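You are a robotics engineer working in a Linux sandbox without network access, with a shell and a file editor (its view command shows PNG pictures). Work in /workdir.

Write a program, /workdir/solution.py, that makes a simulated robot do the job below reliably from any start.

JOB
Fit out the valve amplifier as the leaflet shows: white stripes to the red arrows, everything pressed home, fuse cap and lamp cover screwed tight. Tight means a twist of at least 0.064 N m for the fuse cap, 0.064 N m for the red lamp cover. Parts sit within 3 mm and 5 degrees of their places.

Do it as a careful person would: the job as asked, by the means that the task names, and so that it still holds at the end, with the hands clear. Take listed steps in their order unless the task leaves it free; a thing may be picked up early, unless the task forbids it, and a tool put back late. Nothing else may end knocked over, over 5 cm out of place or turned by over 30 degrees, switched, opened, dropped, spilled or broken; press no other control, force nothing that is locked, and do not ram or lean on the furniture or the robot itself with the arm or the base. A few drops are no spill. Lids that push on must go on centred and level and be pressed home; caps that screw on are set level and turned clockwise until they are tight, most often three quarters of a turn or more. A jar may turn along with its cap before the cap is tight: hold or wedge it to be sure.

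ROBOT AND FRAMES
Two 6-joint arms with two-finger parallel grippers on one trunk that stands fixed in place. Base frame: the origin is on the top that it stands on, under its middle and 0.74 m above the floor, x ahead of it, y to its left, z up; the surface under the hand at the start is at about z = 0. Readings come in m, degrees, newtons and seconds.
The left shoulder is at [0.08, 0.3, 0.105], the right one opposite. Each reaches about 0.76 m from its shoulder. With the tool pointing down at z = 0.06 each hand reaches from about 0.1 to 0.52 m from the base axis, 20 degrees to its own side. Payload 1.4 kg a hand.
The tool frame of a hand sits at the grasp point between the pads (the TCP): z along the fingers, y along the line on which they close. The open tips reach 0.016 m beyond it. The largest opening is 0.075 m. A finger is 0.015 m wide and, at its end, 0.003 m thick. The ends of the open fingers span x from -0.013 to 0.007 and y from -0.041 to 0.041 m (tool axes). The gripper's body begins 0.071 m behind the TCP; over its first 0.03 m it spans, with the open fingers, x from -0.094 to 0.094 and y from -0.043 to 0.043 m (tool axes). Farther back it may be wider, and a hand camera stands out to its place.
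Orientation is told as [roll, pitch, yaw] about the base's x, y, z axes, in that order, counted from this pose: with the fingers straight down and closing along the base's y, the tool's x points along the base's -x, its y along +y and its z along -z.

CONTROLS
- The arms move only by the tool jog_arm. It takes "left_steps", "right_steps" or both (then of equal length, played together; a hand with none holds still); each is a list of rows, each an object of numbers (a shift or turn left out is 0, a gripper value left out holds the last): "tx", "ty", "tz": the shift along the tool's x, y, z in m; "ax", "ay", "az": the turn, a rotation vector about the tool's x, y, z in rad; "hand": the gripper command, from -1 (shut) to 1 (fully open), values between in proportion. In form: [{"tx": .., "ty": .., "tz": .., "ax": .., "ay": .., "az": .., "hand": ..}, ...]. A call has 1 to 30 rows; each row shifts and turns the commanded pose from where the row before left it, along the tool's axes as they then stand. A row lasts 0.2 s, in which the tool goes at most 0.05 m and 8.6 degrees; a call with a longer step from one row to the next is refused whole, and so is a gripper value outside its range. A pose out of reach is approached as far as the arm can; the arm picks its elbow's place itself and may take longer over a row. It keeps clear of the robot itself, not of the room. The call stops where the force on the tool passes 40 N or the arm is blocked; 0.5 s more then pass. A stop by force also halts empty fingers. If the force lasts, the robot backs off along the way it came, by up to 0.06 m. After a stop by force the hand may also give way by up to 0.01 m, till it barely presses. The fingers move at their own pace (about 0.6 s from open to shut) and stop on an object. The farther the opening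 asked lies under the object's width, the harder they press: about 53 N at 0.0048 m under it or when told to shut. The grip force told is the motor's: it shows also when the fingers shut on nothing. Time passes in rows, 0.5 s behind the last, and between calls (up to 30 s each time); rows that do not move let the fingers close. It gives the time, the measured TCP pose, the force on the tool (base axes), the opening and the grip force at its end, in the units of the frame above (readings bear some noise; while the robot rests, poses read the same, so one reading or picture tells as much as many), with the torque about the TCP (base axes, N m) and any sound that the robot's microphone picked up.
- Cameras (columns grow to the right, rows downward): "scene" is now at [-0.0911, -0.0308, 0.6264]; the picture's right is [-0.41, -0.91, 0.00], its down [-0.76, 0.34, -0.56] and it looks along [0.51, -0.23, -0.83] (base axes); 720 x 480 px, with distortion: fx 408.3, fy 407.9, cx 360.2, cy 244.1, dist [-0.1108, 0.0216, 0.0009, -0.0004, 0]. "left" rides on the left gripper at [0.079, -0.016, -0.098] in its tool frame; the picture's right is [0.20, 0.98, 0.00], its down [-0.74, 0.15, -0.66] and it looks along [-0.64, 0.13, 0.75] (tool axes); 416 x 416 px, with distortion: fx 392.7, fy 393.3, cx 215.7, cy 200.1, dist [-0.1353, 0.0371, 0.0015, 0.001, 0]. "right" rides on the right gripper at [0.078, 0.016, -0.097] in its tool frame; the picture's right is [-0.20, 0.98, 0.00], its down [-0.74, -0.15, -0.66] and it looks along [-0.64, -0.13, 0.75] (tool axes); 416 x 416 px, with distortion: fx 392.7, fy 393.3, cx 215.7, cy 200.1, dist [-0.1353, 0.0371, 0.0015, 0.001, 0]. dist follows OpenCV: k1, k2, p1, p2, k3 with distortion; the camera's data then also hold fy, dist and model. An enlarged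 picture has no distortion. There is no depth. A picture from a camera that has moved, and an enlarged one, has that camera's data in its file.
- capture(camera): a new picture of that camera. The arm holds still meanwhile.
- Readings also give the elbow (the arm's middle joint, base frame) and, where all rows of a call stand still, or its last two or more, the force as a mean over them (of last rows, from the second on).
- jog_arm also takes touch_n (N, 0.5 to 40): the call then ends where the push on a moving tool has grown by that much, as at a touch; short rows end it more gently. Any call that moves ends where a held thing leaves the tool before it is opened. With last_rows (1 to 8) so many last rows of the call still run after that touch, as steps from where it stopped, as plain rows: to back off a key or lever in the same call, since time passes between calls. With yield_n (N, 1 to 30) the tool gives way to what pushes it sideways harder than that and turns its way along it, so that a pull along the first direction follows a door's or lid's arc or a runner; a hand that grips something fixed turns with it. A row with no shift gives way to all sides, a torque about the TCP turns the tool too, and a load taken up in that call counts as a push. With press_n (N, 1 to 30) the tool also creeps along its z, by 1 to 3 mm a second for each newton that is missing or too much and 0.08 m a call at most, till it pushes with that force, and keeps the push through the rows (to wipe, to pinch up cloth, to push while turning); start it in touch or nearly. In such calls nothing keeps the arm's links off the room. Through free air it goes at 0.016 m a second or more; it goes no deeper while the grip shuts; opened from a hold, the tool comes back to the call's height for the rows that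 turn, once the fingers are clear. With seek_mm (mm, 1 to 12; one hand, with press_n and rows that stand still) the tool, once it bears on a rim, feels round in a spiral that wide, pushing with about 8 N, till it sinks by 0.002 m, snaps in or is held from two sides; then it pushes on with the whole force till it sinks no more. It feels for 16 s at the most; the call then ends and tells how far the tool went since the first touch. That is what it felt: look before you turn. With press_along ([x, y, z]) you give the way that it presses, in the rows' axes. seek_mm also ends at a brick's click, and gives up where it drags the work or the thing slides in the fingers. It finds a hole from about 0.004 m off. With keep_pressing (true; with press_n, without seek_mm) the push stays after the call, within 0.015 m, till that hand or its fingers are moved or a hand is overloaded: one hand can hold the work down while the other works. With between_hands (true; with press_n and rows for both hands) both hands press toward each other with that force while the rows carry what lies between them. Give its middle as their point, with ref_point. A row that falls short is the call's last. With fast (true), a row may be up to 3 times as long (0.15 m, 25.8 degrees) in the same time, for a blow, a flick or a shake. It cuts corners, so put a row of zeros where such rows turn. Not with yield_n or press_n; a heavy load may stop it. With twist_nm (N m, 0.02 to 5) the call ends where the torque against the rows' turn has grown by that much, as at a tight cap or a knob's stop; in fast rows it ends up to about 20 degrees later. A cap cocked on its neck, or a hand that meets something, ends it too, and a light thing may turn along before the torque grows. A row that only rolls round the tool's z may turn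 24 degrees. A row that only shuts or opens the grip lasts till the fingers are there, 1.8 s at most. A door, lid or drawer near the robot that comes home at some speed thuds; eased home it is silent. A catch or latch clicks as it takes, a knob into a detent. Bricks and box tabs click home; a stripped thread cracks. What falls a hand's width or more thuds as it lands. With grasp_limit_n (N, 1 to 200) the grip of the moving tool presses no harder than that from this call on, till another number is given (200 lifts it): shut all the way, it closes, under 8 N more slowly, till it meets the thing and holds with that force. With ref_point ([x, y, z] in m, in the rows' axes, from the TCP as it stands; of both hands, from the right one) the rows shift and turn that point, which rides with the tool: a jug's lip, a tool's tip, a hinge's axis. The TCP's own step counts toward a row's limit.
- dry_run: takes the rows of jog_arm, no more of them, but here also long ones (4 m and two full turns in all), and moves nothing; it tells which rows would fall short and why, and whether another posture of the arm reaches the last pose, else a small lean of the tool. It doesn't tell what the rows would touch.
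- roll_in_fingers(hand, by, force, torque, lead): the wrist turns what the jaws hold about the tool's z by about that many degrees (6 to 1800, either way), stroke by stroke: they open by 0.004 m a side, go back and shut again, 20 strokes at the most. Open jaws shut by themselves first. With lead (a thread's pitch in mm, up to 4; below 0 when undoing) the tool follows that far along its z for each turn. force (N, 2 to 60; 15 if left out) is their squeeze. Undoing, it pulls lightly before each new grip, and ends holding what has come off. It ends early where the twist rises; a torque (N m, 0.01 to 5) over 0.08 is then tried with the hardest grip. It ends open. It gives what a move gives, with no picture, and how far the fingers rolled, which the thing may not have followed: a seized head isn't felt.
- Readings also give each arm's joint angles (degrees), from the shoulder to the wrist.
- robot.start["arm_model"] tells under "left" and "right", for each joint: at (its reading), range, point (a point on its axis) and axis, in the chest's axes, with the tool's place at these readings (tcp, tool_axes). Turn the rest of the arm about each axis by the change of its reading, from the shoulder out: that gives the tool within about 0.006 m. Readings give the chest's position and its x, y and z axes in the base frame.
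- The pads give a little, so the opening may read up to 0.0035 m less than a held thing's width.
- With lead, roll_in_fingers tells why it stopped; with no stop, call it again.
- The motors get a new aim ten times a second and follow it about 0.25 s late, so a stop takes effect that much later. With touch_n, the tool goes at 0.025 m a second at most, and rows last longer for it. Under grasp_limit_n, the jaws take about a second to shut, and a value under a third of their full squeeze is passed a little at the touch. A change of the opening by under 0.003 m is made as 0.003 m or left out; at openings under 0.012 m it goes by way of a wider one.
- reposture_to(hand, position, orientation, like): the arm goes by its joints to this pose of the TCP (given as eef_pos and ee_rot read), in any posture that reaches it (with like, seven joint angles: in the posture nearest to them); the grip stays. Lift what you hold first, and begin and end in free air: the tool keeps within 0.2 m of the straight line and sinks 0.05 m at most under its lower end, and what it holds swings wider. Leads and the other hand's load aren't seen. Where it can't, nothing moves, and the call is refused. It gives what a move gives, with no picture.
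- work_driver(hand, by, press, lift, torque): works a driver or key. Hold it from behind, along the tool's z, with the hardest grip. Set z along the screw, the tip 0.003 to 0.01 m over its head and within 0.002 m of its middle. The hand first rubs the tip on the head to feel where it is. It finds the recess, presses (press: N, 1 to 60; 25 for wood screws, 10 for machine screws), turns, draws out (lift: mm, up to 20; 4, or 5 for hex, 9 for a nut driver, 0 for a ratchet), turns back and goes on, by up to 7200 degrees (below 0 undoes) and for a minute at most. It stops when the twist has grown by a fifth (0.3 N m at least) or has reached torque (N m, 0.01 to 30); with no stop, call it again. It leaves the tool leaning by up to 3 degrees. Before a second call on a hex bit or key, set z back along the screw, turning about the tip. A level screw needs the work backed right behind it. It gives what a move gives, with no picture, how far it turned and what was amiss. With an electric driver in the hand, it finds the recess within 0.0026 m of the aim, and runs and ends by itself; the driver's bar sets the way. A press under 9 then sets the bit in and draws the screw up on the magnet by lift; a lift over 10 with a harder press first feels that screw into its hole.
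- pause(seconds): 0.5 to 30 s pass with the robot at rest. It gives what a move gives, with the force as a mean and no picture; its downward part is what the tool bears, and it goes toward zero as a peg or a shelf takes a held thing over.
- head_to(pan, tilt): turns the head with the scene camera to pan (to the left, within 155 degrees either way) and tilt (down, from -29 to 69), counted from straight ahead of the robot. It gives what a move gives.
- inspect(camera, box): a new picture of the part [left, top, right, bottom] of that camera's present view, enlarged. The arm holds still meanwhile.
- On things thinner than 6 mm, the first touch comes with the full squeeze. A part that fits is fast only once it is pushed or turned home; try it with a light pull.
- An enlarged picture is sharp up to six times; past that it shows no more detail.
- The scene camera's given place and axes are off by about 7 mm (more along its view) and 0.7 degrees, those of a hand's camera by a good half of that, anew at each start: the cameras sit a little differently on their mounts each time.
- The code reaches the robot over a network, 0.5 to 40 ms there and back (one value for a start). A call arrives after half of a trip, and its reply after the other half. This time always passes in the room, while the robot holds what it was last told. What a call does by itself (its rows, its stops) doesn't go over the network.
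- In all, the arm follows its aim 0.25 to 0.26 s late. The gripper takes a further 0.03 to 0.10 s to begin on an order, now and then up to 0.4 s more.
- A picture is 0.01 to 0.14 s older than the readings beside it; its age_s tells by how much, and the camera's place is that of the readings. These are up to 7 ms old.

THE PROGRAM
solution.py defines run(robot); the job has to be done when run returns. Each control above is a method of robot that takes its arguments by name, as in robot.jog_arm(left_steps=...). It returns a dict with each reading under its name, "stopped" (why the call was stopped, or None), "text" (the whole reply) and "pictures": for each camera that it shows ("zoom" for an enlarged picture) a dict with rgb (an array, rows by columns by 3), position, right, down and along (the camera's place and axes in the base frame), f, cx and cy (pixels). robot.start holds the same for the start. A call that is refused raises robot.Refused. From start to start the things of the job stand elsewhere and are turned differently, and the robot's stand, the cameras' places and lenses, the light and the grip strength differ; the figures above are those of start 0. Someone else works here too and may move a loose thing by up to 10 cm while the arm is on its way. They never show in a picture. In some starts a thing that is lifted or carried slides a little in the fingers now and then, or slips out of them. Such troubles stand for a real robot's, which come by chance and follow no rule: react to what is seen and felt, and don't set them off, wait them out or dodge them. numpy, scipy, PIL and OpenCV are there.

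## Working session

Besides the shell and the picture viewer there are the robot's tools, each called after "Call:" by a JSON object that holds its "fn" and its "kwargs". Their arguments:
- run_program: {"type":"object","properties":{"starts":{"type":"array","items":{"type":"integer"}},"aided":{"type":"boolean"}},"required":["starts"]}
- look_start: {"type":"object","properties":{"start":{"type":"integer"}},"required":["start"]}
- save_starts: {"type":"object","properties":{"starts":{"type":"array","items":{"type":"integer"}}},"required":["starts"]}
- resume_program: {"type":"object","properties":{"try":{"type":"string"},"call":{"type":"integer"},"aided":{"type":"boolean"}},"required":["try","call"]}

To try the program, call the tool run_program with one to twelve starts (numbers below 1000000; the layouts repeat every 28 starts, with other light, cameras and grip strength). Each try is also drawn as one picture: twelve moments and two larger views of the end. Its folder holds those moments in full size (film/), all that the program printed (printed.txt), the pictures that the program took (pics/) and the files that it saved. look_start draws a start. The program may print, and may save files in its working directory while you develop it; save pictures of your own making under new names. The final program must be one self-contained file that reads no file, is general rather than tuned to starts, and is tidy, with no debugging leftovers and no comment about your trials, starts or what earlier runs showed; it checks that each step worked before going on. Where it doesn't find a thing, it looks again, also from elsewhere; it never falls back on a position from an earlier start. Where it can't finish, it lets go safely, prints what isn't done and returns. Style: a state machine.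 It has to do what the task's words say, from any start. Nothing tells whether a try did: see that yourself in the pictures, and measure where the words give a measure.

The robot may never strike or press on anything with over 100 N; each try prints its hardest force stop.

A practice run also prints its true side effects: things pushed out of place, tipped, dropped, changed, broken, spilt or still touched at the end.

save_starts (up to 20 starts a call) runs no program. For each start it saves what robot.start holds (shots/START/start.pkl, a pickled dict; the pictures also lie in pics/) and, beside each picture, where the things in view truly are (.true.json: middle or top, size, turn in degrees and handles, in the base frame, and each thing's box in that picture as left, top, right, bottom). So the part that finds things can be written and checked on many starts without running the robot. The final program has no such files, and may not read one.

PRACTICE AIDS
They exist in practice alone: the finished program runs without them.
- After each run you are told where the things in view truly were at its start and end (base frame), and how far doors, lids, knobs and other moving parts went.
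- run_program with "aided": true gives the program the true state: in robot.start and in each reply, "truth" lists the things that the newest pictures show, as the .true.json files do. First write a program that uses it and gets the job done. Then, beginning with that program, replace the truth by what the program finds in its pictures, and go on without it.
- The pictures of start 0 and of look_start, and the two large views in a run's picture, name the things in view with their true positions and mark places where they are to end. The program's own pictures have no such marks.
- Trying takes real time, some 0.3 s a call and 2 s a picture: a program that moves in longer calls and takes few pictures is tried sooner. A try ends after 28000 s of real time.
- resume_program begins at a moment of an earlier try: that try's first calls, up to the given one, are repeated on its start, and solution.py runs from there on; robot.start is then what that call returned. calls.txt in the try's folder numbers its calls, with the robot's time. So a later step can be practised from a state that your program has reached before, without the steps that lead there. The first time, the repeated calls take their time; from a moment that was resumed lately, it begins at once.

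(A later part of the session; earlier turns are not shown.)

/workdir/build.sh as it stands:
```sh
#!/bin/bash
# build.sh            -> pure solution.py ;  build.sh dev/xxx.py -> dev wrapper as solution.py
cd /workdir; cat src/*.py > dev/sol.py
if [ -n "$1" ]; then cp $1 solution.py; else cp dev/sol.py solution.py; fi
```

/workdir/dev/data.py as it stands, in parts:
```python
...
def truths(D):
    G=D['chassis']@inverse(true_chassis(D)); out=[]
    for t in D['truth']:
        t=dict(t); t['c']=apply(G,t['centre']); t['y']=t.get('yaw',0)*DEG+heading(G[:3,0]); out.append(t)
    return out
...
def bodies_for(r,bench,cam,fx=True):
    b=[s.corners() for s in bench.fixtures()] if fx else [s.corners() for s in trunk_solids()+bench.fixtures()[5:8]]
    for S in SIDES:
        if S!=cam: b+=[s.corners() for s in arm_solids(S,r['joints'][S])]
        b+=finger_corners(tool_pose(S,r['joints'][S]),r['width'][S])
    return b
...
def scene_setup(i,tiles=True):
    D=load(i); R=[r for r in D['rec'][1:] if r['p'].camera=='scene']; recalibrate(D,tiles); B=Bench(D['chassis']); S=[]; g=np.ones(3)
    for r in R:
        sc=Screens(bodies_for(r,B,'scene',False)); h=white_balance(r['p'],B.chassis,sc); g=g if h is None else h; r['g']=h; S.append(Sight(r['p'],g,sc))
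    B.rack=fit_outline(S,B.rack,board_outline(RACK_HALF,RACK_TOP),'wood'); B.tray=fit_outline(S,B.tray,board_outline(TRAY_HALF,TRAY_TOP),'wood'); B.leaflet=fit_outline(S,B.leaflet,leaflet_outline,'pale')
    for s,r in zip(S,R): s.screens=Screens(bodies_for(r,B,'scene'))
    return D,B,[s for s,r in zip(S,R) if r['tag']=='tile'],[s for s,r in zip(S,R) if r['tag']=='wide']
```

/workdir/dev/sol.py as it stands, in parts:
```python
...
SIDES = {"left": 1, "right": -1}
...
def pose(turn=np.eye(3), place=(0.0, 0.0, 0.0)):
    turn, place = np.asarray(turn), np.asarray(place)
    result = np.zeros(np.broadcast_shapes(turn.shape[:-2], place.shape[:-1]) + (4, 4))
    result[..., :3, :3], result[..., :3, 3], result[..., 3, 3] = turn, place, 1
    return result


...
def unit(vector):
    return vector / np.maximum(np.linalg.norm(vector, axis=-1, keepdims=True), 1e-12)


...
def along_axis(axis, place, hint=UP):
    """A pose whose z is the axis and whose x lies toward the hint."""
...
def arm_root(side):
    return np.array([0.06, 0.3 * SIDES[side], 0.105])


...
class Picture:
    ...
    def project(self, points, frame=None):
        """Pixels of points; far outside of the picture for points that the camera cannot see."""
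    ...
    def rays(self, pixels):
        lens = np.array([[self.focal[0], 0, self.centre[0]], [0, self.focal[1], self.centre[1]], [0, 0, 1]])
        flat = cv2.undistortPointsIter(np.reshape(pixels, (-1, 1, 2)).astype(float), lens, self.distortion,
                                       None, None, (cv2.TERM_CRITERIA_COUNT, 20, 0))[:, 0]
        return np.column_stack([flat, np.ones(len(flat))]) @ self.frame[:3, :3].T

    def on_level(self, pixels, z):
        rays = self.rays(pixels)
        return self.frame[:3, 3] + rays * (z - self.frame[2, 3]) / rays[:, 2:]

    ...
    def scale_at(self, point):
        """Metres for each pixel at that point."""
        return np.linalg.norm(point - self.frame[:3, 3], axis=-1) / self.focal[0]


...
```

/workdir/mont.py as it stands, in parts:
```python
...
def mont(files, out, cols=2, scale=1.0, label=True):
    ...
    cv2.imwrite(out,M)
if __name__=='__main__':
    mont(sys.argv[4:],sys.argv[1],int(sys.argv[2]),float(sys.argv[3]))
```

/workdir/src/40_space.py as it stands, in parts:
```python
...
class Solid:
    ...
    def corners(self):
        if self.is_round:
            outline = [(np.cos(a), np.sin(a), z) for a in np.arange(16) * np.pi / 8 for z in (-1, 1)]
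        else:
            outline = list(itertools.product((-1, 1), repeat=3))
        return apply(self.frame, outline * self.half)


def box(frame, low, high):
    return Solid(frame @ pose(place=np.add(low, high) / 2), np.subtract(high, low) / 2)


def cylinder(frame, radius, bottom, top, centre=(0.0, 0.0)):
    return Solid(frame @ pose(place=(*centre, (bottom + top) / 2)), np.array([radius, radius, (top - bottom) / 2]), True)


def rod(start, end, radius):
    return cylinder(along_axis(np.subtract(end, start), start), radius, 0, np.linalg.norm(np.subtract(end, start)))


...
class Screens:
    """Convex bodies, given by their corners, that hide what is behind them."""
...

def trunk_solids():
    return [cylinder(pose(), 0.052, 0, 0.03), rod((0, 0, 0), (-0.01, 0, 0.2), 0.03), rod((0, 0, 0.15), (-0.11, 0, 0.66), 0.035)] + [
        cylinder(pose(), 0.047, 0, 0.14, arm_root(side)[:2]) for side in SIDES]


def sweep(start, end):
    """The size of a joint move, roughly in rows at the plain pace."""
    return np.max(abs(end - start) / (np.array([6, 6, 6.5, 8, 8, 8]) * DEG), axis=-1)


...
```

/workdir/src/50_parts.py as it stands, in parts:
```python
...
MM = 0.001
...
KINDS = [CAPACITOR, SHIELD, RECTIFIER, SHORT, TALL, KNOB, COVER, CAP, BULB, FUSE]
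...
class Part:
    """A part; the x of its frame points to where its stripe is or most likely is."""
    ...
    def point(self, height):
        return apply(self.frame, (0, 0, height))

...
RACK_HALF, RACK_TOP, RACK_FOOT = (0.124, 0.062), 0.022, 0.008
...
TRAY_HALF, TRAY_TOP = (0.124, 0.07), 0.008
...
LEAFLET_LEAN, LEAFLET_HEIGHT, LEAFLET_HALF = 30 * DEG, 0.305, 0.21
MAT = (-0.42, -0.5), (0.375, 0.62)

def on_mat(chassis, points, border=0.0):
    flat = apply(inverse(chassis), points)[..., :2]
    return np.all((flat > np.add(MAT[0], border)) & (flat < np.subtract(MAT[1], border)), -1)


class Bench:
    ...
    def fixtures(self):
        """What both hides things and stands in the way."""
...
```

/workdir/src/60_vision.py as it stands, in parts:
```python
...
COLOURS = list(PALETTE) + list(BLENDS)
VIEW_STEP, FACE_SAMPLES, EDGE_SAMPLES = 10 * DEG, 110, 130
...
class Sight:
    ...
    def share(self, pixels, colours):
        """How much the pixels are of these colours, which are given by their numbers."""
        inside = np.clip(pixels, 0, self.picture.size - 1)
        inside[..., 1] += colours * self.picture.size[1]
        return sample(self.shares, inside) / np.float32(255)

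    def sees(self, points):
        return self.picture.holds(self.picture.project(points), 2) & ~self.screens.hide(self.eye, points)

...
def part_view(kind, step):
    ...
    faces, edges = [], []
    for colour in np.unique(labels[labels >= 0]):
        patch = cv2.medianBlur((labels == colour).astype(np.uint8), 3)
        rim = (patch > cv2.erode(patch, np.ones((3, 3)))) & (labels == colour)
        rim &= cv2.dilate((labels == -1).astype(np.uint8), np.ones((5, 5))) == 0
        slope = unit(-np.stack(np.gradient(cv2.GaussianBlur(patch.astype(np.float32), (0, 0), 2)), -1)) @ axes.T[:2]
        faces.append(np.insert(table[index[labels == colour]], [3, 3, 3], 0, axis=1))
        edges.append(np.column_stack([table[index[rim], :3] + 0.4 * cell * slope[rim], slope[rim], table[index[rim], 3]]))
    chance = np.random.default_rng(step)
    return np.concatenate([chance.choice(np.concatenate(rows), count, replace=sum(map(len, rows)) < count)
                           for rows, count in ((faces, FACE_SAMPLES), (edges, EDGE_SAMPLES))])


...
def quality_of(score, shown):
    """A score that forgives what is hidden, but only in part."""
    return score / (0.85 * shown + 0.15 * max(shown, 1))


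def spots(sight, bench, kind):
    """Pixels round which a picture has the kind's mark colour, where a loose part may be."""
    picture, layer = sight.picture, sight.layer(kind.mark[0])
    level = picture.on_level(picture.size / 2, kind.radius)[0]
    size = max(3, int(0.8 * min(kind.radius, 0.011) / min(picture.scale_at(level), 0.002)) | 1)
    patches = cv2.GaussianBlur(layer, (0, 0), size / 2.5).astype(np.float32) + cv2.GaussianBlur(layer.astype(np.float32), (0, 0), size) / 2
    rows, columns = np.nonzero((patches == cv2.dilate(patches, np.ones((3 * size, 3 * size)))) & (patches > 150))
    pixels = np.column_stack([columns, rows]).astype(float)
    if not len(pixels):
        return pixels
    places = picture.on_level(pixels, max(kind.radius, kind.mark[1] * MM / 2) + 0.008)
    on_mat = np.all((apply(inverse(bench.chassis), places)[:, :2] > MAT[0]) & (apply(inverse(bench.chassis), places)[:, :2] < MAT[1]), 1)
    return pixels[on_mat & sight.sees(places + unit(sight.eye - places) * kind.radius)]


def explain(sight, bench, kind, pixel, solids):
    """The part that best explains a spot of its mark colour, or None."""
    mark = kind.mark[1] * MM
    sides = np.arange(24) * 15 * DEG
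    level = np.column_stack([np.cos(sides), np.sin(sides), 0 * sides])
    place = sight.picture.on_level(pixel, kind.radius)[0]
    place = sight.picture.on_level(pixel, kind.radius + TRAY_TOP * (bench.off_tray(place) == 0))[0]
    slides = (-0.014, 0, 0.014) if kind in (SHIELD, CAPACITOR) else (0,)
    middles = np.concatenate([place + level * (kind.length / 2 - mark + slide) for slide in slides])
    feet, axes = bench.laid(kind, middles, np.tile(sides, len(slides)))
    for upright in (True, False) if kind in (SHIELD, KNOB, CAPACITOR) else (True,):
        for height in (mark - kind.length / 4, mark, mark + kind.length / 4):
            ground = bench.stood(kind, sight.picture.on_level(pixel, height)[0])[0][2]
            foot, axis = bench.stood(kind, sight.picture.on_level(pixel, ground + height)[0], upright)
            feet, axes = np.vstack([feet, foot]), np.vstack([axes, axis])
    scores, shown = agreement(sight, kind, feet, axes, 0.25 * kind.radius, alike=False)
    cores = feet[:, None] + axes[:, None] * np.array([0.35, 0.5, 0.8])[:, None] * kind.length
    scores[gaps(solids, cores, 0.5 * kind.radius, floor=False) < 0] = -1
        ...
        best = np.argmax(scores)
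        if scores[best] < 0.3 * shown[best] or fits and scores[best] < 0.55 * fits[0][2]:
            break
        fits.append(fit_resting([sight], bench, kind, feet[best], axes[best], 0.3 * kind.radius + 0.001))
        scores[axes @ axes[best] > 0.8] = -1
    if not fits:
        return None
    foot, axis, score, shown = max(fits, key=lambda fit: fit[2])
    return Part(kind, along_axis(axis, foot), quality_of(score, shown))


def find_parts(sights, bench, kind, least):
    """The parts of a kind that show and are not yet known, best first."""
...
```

View /tmp/a.png

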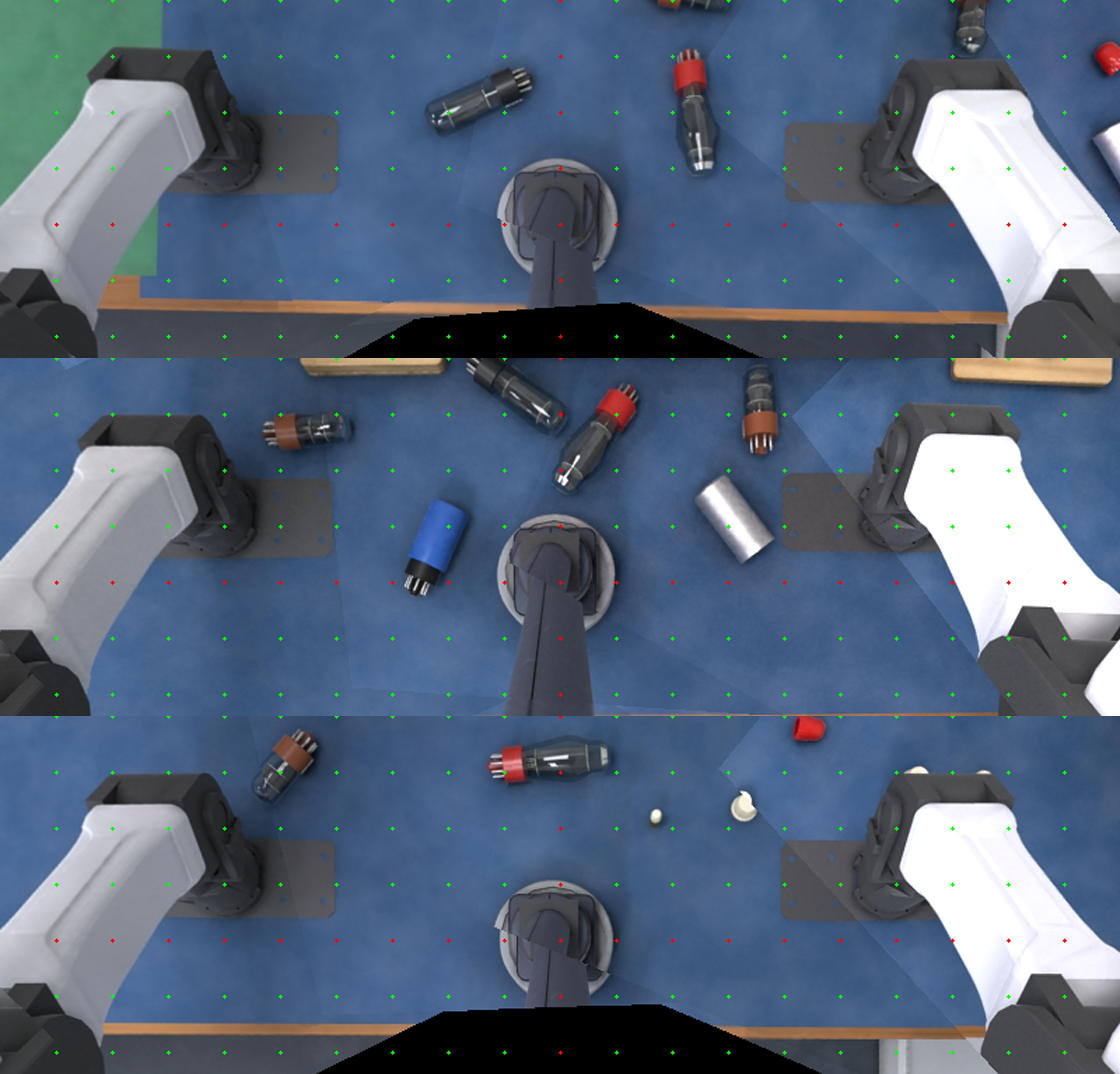

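```bash
cd /workdir; python3 - <<'E'
s=open('src/40_space.py').read()
a=s.index('def trunk_solids'); b=s.index('def sweep')
s=s[:a]+'''def trunk_solids():
    solids = [cylinder(pose(), 0.056, -0.1, 0.03), rod((0, 0, 0), (-0.01, 0, 0.2), 0.03), rod((0, 0, 0.15), (-0.11, 0, 0.66), 0.035)]
    for root in (pose(place=arm_root(side) * (1, 1, 0)) for side in SIDES):
        solids += [cylinder(root, 0.047, 0, 0.14), box(root, (-0.039, -0.104, -0.1), (0.039, 0.104, 0.002))]
    return solids


'''+s[b:]
open('src/40_space.py','w').write(s)
s=open('src/50_parts.py').read()
s=s.replace("MAT = (-0.42, -0.5), (0.375, 0.62)","MAT = (-0.405, -0.5), (0.375, 0.55)")
open('src/50_parts.py','w').write(s)
s=open('dev/data.py').read()
s=s.replace("trunk_solids()+bench.fixtures()[5:8]","bench.fixtures()[:10]")
open('dev/data.py','w').write(s)
s=open('src/60_vision.py').read()
a=s.index('def spots('); b=s.index('def explain(')
s=s[:a]+'''def spots(sight, bench, kind):
    """Pixels round which a picture has the kind's mark colour, where a loose part may be."""
    picture, layer = sight.picture, sight.layer(kind.mark[0]).astype(np.float32)
    level = picture.on_level(picture.size / 2, kind.radius)[0]
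    size = max(3, int(0.8 * min(kind.radius, 0.011) / min(picture.scale_at(level), 0.002)) | 1)
    patches = cv2.GaussianBlur(layer, (0, 0), size / 2.5) + cv2.GaussianBlur(layer, (0, 0), size) / 2
    rows, columns = np.nonzero((patches == cv2.dilate(patches, np.ones((2 * size + 1, 2 * size + 1)))) & (patches > 140))
    pixels = np.column_stack([columns, rows]).astype(float)
    pixels = pixels[picture.rays(pixels)[:, 2] < -0.1] if len(pixels) else pixels
    if not len(pixels):
        return pixels
    places = picture.on_level(pixels, max(kind.radius, kind.mark[1] * MM / 2) + 0.008)
    ring = np.array([(np.cos(a), np.sin(a), 0) for a in np.arange(16) * np.pi / 8]) @ picture.frame[:3, :3].T
    around = picture.project(places[:, None] + ring * (kind.radius + min(kind.length / 2, 0.018)))
    bare = sight.share(around, COLOURS.index("ground")).mean(1)
    return pixels[on_mat(bench.chassis, places) & sight.sees(places + unit(sight.eye - places) * kind.radius / 2) & (bare > 0.1)]


def on_bare_ground(sight, part):
    """The share of a part's outline beyond which the mat or a board shows, of that where one of them should."""
    points = np.concatenate([solid.corners() for solid in part.solids()])
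    pixels = sight.picture.project(points)
    if pixels.min() < -2000:
        return 0.0
    outline = pixels[ConvexHull(pixels).vertices]
    outline = np.concatenate([outline + share * (np.roll(outline, 1, 0) - outline) for share in (0, 0.33, 0.67)])
    outline += unit(outline - pixels.mean(0)) * 0.004 / sight.picture.scale_at(part.middle)
    shows = sight.sees(sight.picture.on_level(outline, RACK_TOP + 0.002)) & sight.sees(sight.picture.on_level(outline, TRAY_TOP + 0.002))
    return (np.sum(sight.share(outline, COLOURS.index("ground"))[shows]) + 4) / (np.sum(shows) + 8)


'''+s[b:]
s=s.replace("    return Part(kind, along_axis(axis, foot), quality_of(score, shown))\n","    part = Part(kind, along_axis(axis, foot), quality_of(score, shown))\n    part.bare = on_bare_ground(sight, part); part.shown = shown; part.sight = sight\n    return part\n")
open('src/60_vision.py','w').write(s)
E
./build.sh dev/e6.py; cd /tmp/w; cat > t2.py <<'E'
from data import *
def match(T,part):
    c=[t for t in T if t['name']==part.kind.name]
    if not c: return None,9
    t=min(c,key=lambda t:np.linalg.norm(t['c']-part.middle)); return t,np.linalg.norm(t['c']-part.middle)
def crop(p,txt):
    s=p.sight; pic=s.picture; c=pic.project(p.middle); h=(.07 if p.kind.length>.05 else .04)/pic.scale_at(p.middle)
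    M=np.array([[60/h,0,60-c[0]*60/h],[0,60/h,60-c[1]*60/h]]); im=cv2.warpAffine(np.clip(s.rgb*1.5,0,255).astype(np.uint8)[...,::-1],M,(120,120))
    f=lambda x:tuple(np.round(M@np.r_[pic.project(x),1]).astype(int))
    cv2.line(im,f(p.point(0)),f(p.point(p.kind.length)),(0,255,0)); cv2.circle(im,f(p.point(0)),3,(0,255,0)); cv2.putText(im,txt,(1,10),0,.35,(0,255,255)); cv2.putText(im,'%.2f %.2f %.2f'%(p.quality,p.bare,p.shown),(1,116),0,.35,(0,255,255)); return im
if __name__=='__main__':
  bad=[]; good=[]
  for i in map(int,sys.argv[1:]):
    D,B,S,W=scene_setup(i); T=truths(D); t0=time.time(); o=''
    base=[s.screens.planes for s in S]
    for kind in KINDS:
        P=find_parts(S,B,kind,0.2); n=sum(t['name']==kind.name for t in T); o+='| %s %d:'%(kind.name[:5],n)
        for p in P:
            t,d=match(T,p); o+=' %.2f/%.1f%s'%(p.quality,p.bare,('(%.0f)'%(d*1000) if d<.015 else 'X'))
            (good if d<.015 else bad).append(crop(p,'%d %s'%(i,kind.name)))
        B.parts+=[p for p in P if match(T,p)[1]<.015]
        extra=Screens([x.corners() for p in B.parts for x in p.solids()]).planes
        for s,b in zip(S,base): s.screens.planes=b+extra
    print(i,o,'%.1f s'%(time.time()-t0))
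  if bad: mont(bad[:96],'/tmp/a.png',12)
E
rm -f /tmp/a.png; python3 t2.py 1 2 3 4 5 6
```

```text
1 | blue  2: 0.62/0.9(2)| valve 3:| recti 1: 0.56/0.7(3) 0.34/0.8X| short 3: 0.61/0.9(1) 0.60/0.9(2) 0.57/0.9(3)| tall  2: 0.47/0.9(1) 0.38/0.9(3) 0.31/0.9X 0.30/0.6X 0.30/0.6X 0.30/0.9X 0.29/0.4X 0.27/0.6X 0.27/0.8X 0.24/0.6X| cream 3: 0.80/0.9(3) 0.29/0.9X 0.26/0.6X| red l 1: 0.59/0.9(3)| fuse  1: 0.33/0.7X| pilot 1: 0.60/0.9(5)| white 1: 0.60/0.4X 0.58/0.5X 0.57/0.4X 0.56/0.6X 0.51/0.6X 0.51/0.2X 0.48/0.5X 0.48/0.5X 0.47/0.4X 0.47/0.7X 0.46/0.4X 0.46/0.3X 0.45/0.1X 0.45/0.6X 0.44/0.5X 0.44/0.8X 0.44/0.2X 0.43/0.2X 0.43/0.8X 0.43/0.2X 0.43/0.8X 0.43/0.2X 0.43/0.3X 0.42/0.1X 0.42/0.5X 0.42/0.8X 0.42/0.3X 0.42/0.8X 0.42/0.8X 0.42/0.8X 0.42/0.8X 0.42/0.8X 0.41/0.3X 0.41/0.8X 0.41/0.7X 0.41/0.8X 0.41/0.3X 0.41/0.7X 0.41/0.8X 0.41/0.8X 0.40/0.8X 0.40/0.1X 0.40/0.8X 0.40/0.8X 0.40/0.1X 0.40/0.8X 0.40/0.8X 0.40/0.8X 0.40/0.8X 0.39/0.2X 0.39/0.8X 0.39/0.8X 0.39/0.2X 0.39/0.8X 0.38/0.8X 0.38/0.8X 0.37/0.8X 0.37/0.8X 0.37/0.8X 0.37/0.5X 0.37/0.1X 0.37/0.3X 0.37/0.6X 0.36/0.4X 0.36/0.8X 0.36/0.6X 0.35/0.9X 0.35/0.5X 0.35/0.3X 0.34/0.5X 0.34/0.8X 0.34/0.3X 0.33/0.1X 0.31/0.6X 0.24/0.7X 31.8 s
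2 | blue  2: 0.46/0.5X| valve 3: 0.42/0.9(1) 0.42/0.9(2)| recti 1: 0.59/0.9(3) 0.36/0.8X| short 3: 0.58/0.9(2) 0.53/0.9(0) 0.53/0.9(2)| tall  2: 0.59/0.8(5) 0.39/0.8(3) 0.38/0.6X 0.34/0.6X 0.33/0.7X 0.32/0.7X 0.29/0.5X| cream 4: 0.75/0.9(1) 0.75/0.9(1) 0.73/0.9(1) 0.73/0.9(1)| red l 1: 0.70/0.8(2)| fuse  1: 0.52/0.9(1) 0.26/0.6X| pilot 1: 0.47/0.8(0) 0.43/0.5X| white 1: 0.59/0.3X 0.58/0.4X 0.51/0.3X 0.49/0.7X 0.48/0.8X 0.47/0.8X 0.46/0.7X 0.46/0.8X 0.45/0.8X 0.45/0.4X 0.45/0.4X 0.44/0.6X 0.43/0.5X 0.43/0.5X 0.42/0.4X 0.42/0.8X 0.42/0.8X 0.40/0.8X 0.40/0.4X 0.39/0.8X 0.39/0.8X 0.39/0.8X 0.38/0.8X 0.38/0.8X 0.38/0.8X 0.38/0.8X 0.38/0.8X 0.37/0.8X 0.37/0.8X 0.37/0.8X 0.37/0.8X 0.37/0.8X 0.36/0.8X 0.36/0.8X 0.36/0.8X 0.36/0.8X 0.36/0.8X 0.36/0.8X 0.36/0.3X 0.36/0.8X 0.35/0.8X 0.34/0.8X 0.34/0.8X 0.33/0.8X 0.28/0.7X 20.8 sTraceback (most recent call last):
  File "/tmp/w/t2.py", line 17, in <module>
    P=find_parts(S,B,kind,0.2); n=sum(t['name']==kind.name for t in T); o+='| %s %d:'%(kind.name[:5],n)
  File "/workdir/dev/sol.py", line 1271, in find_parts
    part = explain(sight, bench, kind, pixel, solids)
  File "/workdir/dev/sol.py", line 1245, in explain
    scores, shown = agreement(sight, kind, feet, axes, 0.25 * kind.radius, alike=False)
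                    ~~~~~~~~~^^^^^^^^^^^^^^^^^^^^^^^^^^^^^^^^^^^^^^^^^^^^^^^^^^^^^^^^^^
  File "/workdir/dev/sol.py", line 1147, in agreement
    view = np.array([part_view(kind, step) for step in (steps[:1] if alike else steps)])
                     ~~~~~~~~~^^^^^^^^^^^^
  File "/workdir/dev/sol.py", line 1138, in part_view
    return np.concatenate([chance.choice(np.concatenate(rows), count, replace=sum(map(len, rows)) < count)
                           ~~~~~~~~~~~~~^^^^^^^^^^^^^^^^^^^^^^^^^^^^^^^^^^^^^^^^^^^^^^^^^^^^^^^^^^^^^^^^^^
  File "numpy/random/_generator.pyx", line 869, in numpy.random._generator.Generator.choice
ValueError: a cannot be empty unless no samples are taken
```

View /tmp/a.png

```text
The path /tmp/a.png does not exist. Please provide a valid path.
```

```bash
cd /workdir; python3 - <<'E'
s=open('src/60_vision.py').read()
s=s.replace("    chance = np.random.default_rng(step)\n","    chance, faces, edges = np.random.default_rng(step), np.concatenate(faces), np.concatenate(edges)\n")
s=s.replace("""    return np.concatenate([chance.choice(np.concatenate(rows), count, replace=sum(map(len, rows)) < count)
                           for rows, count in ((faces, FACE_SAMPLES), (edges, EDGE_SAMPLES))])""","""    return np.concatenate([chance.choice(rows, count, replace=len(rows) < count)
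                           for rows, count in ((faces, FACE_SAMPLES), (edges if len(edges) else faces, EDGE_SAMPLES))])""")
open('src/60_vision.py','w').write(s)
E
./build.sh dev/e6.py; cd /tmp/w; sed -i 's/for kind in KINDS:/for kind in KINDS[:-1]:/' t2.py; rm -f /tmp/a.png; python3 t2.py 1 2 3 4 5 6
```

```text
1 | blue  2: 0.62/0.9(2)| valve 3:| recti 1: 0.56/0.7(3) 0.34/0.8X| short 3: 0.61/0.9(1) 0.60/0.9(2) 0.57/0.9(3)| tall  2: 0.47/0.9(1) 0.38/0.9(3) 0.31/0.9X 0.30/0.6X 0.30/0.6X 0.30/0.9X 0.29/0.4X 0.27/0.6X 0.27/0.8X 0.24/0.6X| cream 3: 0.80/0.9(3) 0.29/0.9X 0.26/0.6X| red l 1: 0.59/0.9(3)| fuse  1: 0.33/0.7X| pilot 1: 0.60/0.9(5) 15.7 s
2 | blue  2: 0.46/0.5X| valve 3: 0.42/0.9(1) 0.42/0.9(2)| recti 1: 0.59/0.9(3) 0.36/0.8X| short 3: 0.58/0.9(2) 0.53/0.9(0) 0.53/0.9(2)| tall  2: 0.59/0.8(5) 0.39/0.8(3) 0.38/0.6X 0.34/0.6X 0.33/0.7X 0.32/0.7X 0.29/0.5X| cream 4: 0.75/0.9(1) 0.75/0.9(1) 0.73/0.9(1) 0.73/0.9(1)| red l 1: 0.70/0.8(2)| fuse  1: 0.52/0.9(1) 0.26/0.6X| pilot 1: 0.47/0.8(0) 0.43/0.5X 9.3 s
3 | blue  2: 0.51/0.9(2) 0.43/0.6(4)| valve 3: 0.51/0.9(4) 0.50/0.9(1) 0.24/0.4X| recti 1: 0.62/0.9(2)| short 3: 0.63/0.9(2) 0.62/0.9(2) 0.48/0.9(3)| tall  2: 0.53/0.9(2) 0.39/0.6X 0.31/0.6X 0.28/0.5X 0.27/0.6X 0.25/0.5X 0.23/0.7X| cream 4: 0.69/0.8(2) 0.67/0.8(2) 0.52/0.8(4)| red l 1: 0.90/0.9(2)| fuse  1:| pilot 1: 9.7 s
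4 | blue  2: 0.65/0.9(2)| valve 3: 0.45/0.2X 0.42/0.9(2) 0.34/0.9(1)| recti 1: 0.62/0.9(2)| short 3: 0.59/0.9(1) 0.58/0.9(3) 0.38/0.2X| tall  2: 0.46/0.9(3) 0.38/0.5X 0.38/0.8(5) 0.36/0.1X 0.33/0.8X 0.30/0.7X 0.22/0.3X| cream 4: 0.71/0.9(2) 0.69/0.9(2) 0.59/0.9(4)| red l 1: 0.83/0.9(2)| fuse  0:| pilot 1: 0.47/0.9(11) 7.7 s
5 | blue  2: 0.72/0.9(0) 0.68/0.9(2)| valve 3: 0.41/0.9(3) 0.36/0.9(1)| recti 1: 0.58/0.9(1) 0.38/0.9X| short 3: 0.62/0.9(1) 0.55/0.9(1) 0.50/0.9(1)| tall  2: 0.56/0.6(3) 0.56/0.9(2) 0.39/0.3X 0.39/0.3X 0.39/0.3X 0.39/0.1X 0.31/0.6X 0.29/0.6X 0.28/0.7X 0.26/0.4X 0.24/0.9X 0.22/0.7X| cream 4: 0.77/0.9(2) 0.69/0.8(2) 0.64/0.9(2) 0.49/0.8(2) 0.42/0.8X| red l 1: 0.92/0.8(2) 0.34/0.5X| fuse  1:| pilot 1: 0.56/0.9(10) 0.31/0.6X 10.1 s
6 | blue  2: 0.60/0.9(2) 0.35/0.3X| valve 3: 0.41/0.9(2) 0.36/0.9(2) 0.22/0.5X| recti 1: 0.55/0.9(2)| short 3: 0.62/0.9(1) 0.57/0.8(2) 0.43/0.9(2)| tall  2: 0.58/0.9(2) 0.43/0.9X 0.39/0.5X 0.36/0.1X 0.35/0.8(4) 0.34/0.8X 0.34/0.6X 0.33/0.6X 0.31/0.5X 0.28/0.7X| cream 4: 0.73/0.9(1) 0.68/0.9(2) 0.63/0.9(1) 0.54/0.8(2) 0.24/0.7X| red l 1: 0.61/0.7(7) 0.35/0.5X| fuse  1: 0.34/0.3X| pilot 1: 0.64/0.9(0) 0.45/0.7X 0.37/0.4X 10.2 s
```

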